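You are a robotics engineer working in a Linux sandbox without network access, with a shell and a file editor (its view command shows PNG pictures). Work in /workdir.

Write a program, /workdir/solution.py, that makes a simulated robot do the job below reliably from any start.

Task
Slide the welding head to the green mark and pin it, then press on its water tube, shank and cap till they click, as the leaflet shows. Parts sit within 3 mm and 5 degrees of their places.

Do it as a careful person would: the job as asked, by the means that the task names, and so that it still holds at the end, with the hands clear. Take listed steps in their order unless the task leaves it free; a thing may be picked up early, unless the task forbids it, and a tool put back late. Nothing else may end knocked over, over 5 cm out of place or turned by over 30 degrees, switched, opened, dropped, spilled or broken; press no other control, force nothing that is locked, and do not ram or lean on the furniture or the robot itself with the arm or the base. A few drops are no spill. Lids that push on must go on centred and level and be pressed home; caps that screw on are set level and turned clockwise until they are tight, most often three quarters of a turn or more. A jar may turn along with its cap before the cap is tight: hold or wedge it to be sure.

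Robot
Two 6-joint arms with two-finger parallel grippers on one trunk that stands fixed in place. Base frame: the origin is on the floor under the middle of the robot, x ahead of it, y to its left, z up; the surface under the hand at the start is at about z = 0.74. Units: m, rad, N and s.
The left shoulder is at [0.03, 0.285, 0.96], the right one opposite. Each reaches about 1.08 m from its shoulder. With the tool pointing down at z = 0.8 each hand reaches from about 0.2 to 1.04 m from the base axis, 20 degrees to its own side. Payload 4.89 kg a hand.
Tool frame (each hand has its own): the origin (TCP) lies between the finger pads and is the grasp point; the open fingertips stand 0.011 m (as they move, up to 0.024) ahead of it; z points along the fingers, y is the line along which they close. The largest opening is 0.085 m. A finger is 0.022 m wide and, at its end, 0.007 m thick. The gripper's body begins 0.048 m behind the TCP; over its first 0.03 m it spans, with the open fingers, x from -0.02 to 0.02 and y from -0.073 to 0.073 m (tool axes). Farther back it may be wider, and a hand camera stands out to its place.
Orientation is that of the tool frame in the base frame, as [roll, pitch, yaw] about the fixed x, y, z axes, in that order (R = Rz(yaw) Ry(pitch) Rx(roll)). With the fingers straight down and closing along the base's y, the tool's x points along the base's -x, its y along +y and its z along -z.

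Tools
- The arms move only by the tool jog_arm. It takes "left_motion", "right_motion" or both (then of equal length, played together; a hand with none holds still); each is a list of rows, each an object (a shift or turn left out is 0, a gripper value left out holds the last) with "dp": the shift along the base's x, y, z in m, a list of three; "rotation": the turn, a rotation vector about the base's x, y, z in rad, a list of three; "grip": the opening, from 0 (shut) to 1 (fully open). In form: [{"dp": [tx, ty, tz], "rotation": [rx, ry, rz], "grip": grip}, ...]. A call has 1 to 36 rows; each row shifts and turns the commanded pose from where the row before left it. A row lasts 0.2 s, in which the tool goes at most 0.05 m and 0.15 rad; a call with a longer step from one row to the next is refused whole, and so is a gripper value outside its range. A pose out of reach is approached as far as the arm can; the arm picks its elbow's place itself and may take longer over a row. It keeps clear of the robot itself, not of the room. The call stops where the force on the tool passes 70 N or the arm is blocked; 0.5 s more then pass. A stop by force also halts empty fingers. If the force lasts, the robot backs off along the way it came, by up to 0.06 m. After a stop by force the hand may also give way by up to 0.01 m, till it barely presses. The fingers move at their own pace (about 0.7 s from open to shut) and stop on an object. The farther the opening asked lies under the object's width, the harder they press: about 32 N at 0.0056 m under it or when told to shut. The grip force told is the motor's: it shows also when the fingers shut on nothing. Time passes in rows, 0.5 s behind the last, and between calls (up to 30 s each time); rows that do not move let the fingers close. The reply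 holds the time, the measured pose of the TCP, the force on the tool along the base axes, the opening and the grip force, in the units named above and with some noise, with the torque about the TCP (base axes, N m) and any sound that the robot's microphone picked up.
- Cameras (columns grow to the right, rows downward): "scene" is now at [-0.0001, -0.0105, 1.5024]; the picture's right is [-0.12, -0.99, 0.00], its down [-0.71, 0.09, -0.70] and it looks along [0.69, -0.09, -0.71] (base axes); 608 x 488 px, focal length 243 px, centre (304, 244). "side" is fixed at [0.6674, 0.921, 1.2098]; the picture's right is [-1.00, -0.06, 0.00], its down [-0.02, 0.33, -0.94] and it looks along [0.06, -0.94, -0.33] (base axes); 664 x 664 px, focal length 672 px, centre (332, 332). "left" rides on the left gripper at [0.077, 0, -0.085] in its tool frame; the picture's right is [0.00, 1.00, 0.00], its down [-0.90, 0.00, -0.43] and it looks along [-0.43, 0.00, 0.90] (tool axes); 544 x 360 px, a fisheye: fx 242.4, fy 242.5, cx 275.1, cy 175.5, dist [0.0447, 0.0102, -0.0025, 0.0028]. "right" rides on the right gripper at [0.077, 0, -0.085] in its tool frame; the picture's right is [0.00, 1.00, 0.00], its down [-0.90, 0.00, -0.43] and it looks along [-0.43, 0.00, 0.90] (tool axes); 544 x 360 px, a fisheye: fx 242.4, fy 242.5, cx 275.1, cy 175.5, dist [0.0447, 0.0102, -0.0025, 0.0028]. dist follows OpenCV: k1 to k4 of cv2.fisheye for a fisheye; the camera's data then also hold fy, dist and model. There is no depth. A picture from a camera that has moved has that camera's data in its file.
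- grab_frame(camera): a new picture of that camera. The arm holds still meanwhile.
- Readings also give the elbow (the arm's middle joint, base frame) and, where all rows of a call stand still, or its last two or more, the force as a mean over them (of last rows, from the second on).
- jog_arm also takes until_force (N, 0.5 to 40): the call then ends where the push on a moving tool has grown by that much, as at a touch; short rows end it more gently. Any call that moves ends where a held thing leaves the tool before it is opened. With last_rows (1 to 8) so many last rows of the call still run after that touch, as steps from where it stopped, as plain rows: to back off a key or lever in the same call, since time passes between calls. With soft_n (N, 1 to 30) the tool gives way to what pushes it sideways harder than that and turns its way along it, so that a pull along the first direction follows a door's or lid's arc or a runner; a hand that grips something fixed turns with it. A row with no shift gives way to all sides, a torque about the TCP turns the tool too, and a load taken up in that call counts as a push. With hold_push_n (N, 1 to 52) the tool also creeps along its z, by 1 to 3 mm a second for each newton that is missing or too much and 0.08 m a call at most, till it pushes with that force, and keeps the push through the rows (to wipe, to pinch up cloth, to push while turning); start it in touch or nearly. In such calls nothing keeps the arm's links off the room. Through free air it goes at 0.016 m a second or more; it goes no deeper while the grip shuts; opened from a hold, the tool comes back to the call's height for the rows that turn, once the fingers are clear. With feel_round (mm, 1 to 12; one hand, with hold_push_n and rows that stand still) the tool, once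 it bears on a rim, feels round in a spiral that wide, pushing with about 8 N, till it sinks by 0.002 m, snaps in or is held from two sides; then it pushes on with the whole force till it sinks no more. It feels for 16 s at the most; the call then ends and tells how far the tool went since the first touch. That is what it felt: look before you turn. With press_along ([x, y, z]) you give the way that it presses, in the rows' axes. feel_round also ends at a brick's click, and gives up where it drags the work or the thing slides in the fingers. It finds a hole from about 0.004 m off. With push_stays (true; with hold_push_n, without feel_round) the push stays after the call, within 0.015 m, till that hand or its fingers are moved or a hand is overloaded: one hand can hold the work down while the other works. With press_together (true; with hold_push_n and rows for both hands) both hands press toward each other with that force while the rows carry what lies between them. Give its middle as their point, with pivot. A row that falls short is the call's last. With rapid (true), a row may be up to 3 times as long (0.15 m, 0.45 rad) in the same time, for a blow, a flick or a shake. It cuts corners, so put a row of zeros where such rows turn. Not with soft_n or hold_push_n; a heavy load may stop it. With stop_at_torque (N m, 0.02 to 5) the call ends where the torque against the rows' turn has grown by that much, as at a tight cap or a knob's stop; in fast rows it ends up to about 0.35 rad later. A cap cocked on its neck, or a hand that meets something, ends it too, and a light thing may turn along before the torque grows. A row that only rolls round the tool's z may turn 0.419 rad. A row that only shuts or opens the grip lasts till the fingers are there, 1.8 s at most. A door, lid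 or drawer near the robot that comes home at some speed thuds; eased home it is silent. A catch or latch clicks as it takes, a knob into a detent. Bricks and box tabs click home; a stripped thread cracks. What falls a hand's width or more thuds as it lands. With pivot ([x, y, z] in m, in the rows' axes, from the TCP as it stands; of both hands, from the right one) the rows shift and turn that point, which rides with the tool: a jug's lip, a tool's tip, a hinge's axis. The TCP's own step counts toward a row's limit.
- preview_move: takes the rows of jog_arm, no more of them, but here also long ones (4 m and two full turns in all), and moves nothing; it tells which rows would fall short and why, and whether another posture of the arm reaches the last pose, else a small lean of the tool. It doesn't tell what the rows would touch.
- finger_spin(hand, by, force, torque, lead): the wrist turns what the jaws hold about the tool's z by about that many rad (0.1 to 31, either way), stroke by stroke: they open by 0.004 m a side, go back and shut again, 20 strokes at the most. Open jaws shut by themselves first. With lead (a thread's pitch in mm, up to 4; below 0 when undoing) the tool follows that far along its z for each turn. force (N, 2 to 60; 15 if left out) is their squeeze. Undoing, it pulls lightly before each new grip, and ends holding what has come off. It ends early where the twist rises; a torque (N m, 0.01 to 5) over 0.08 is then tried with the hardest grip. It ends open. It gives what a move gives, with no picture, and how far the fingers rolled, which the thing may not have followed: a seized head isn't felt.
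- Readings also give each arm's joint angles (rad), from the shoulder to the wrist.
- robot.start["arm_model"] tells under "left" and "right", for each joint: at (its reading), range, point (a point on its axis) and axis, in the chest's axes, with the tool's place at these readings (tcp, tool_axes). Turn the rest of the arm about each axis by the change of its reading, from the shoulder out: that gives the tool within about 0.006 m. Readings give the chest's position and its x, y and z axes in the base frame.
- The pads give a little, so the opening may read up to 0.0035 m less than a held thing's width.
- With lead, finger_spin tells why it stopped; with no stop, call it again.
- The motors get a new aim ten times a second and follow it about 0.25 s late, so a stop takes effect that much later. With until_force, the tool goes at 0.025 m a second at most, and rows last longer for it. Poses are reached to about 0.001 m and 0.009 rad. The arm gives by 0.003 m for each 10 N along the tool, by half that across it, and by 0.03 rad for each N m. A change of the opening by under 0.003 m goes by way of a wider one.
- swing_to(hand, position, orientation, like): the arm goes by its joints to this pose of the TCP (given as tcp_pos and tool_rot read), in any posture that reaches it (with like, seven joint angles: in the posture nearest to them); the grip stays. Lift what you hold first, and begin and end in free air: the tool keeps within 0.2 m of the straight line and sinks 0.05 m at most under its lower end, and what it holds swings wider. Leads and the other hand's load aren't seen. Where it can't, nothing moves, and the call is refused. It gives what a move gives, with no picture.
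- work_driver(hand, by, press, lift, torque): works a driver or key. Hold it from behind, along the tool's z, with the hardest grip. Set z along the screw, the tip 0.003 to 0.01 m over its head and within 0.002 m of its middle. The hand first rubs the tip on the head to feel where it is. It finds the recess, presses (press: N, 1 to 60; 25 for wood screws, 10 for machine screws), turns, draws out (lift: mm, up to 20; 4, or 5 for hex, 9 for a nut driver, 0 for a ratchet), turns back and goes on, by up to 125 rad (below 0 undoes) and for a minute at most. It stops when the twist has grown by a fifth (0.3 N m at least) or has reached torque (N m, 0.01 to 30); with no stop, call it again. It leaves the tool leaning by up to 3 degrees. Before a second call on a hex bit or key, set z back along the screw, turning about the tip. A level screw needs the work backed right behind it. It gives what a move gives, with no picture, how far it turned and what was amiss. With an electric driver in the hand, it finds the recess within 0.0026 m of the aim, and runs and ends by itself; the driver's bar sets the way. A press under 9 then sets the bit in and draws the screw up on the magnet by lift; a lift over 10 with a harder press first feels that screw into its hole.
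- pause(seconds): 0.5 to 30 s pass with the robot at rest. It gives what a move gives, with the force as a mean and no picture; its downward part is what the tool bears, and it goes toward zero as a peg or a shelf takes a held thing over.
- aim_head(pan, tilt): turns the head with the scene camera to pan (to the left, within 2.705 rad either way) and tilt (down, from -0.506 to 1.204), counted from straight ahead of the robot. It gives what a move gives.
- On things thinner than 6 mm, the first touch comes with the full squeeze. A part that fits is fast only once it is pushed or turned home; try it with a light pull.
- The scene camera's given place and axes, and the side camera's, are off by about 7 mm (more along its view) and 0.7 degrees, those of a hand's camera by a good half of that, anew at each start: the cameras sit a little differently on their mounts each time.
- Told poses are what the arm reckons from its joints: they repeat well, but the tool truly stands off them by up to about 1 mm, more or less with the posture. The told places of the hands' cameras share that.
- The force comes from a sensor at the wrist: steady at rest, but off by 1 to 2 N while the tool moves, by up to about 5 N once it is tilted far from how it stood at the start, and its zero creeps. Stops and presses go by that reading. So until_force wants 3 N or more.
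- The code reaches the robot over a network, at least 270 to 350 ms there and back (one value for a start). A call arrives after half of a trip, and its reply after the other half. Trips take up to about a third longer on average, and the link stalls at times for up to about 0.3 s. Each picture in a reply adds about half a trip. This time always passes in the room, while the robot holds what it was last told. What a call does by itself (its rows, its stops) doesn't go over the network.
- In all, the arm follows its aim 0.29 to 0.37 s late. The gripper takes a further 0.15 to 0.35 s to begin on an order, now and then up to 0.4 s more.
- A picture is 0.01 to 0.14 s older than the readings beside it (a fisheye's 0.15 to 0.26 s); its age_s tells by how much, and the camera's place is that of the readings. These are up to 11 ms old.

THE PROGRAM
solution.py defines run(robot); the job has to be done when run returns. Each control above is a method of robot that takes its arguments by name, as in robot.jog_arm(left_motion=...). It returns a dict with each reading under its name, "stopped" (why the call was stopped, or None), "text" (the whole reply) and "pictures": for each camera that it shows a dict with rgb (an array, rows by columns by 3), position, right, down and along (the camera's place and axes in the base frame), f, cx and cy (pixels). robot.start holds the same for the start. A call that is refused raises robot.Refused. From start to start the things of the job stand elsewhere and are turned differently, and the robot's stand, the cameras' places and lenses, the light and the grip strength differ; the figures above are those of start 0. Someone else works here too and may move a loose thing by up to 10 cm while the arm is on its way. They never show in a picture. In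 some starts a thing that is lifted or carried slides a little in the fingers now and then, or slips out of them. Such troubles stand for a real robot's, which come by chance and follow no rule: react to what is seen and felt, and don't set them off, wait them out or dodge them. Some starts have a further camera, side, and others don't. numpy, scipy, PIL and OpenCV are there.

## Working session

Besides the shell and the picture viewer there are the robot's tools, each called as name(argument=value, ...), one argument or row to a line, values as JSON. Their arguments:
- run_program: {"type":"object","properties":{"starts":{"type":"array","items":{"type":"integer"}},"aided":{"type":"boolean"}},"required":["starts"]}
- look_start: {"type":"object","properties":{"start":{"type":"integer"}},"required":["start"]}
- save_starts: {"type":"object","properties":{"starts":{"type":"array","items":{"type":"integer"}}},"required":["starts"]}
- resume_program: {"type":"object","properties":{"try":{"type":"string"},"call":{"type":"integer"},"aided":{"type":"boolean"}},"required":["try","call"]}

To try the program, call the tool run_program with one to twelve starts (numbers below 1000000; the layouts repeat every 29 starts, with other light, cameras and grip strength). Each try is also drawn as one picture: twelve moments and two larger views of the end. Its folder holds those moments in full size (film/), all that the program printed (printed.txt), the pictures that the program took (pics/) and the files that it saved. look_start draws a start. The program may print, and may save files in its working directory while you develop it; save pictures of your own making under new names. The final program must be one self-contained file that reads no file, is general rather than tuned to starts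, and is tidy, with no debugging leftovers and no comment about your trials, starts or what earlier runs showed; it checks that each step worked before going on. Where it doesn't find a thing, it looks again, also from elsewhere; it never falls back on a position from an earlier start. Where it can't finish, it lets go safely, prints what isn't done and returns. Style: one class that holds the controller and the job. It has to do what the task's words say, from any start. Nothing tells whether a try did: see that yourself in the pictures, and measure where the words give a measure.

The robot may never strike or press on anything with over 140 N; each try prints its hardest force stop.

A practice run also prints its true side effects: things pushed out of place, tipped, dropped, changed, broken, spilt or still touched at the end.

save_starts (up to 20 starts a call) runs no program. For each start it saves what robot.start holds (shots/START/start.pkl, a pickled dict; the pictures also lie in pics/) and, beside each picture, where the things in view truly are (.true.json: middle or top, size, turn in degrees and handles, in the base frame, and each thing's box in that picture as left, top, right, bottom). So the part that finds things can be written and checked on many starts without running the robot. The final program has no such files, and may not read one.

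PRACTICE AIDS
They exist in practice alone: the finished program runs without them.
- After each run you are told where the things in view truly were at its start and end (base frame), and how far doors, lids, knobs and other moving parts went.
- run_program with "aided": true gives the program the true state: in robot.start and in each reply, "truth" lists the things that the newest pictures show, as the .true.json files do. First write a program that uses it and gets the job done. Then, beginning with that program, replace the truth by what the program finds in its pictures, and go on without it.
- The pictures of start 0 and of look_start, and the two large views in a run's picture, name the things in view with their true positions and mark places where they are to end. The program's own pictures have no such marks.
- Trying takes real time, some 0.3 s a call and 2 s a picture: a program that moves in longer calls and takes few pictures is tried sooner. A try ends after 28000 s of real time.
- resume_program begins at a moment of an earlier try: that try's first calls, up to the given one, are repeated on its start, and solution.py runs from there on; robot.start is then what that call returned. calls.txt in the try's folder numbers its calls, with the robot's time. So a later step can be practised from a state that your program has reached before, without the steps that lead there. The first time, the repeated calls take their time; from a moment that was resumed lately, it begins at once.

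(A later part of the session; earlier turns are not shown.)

View /workdir/v/seq_c.png

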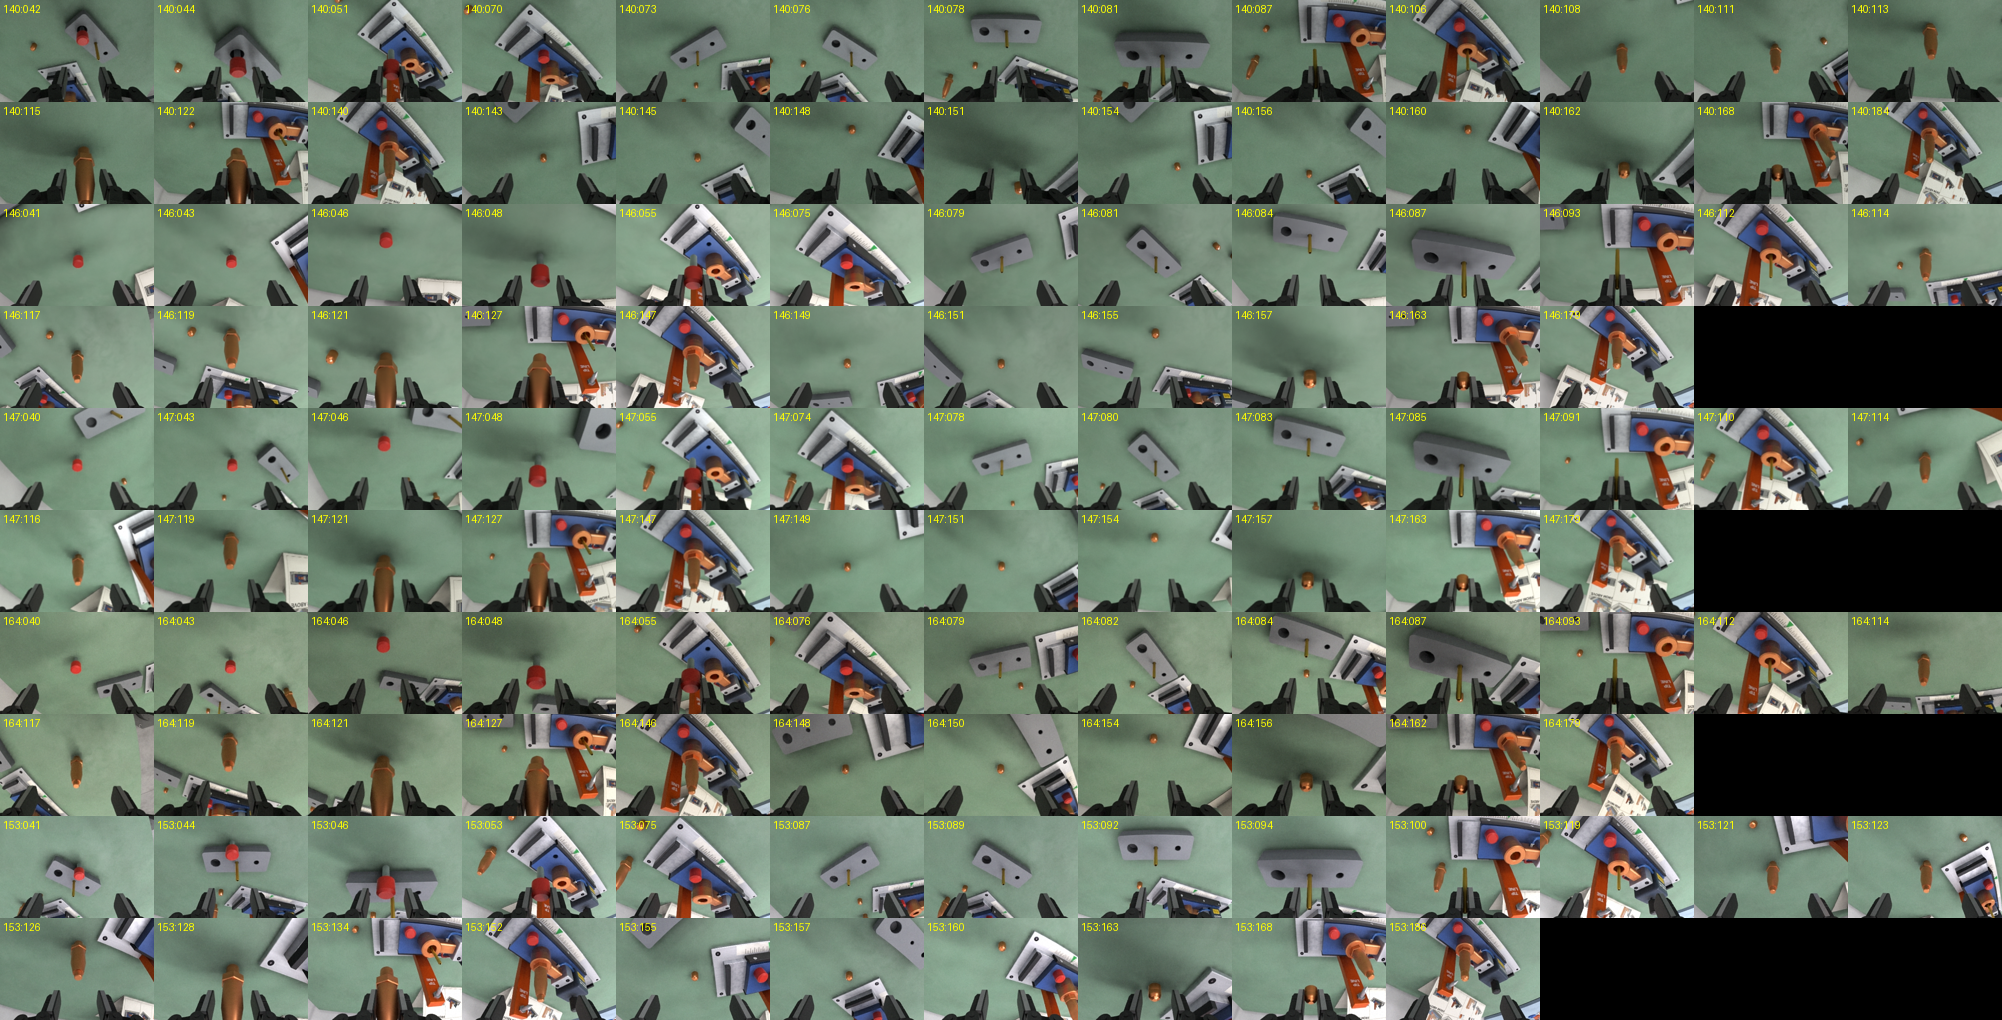

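```bash
cd /workdir && cmp solution.py dev/final_checked.py && echo identical && python3 -m py_compile solution.py && echo compiles && grep -nE '^(class|def) ' solution.py && grep -nE 'open\(|truth|pickle|imwrite|np\.load|np\.save' solution.py; wc -l solution.py
```

```text
identical
compiles
22:class WeldingHeadJob:
1865:def run(robot):
1866 solution.py
```

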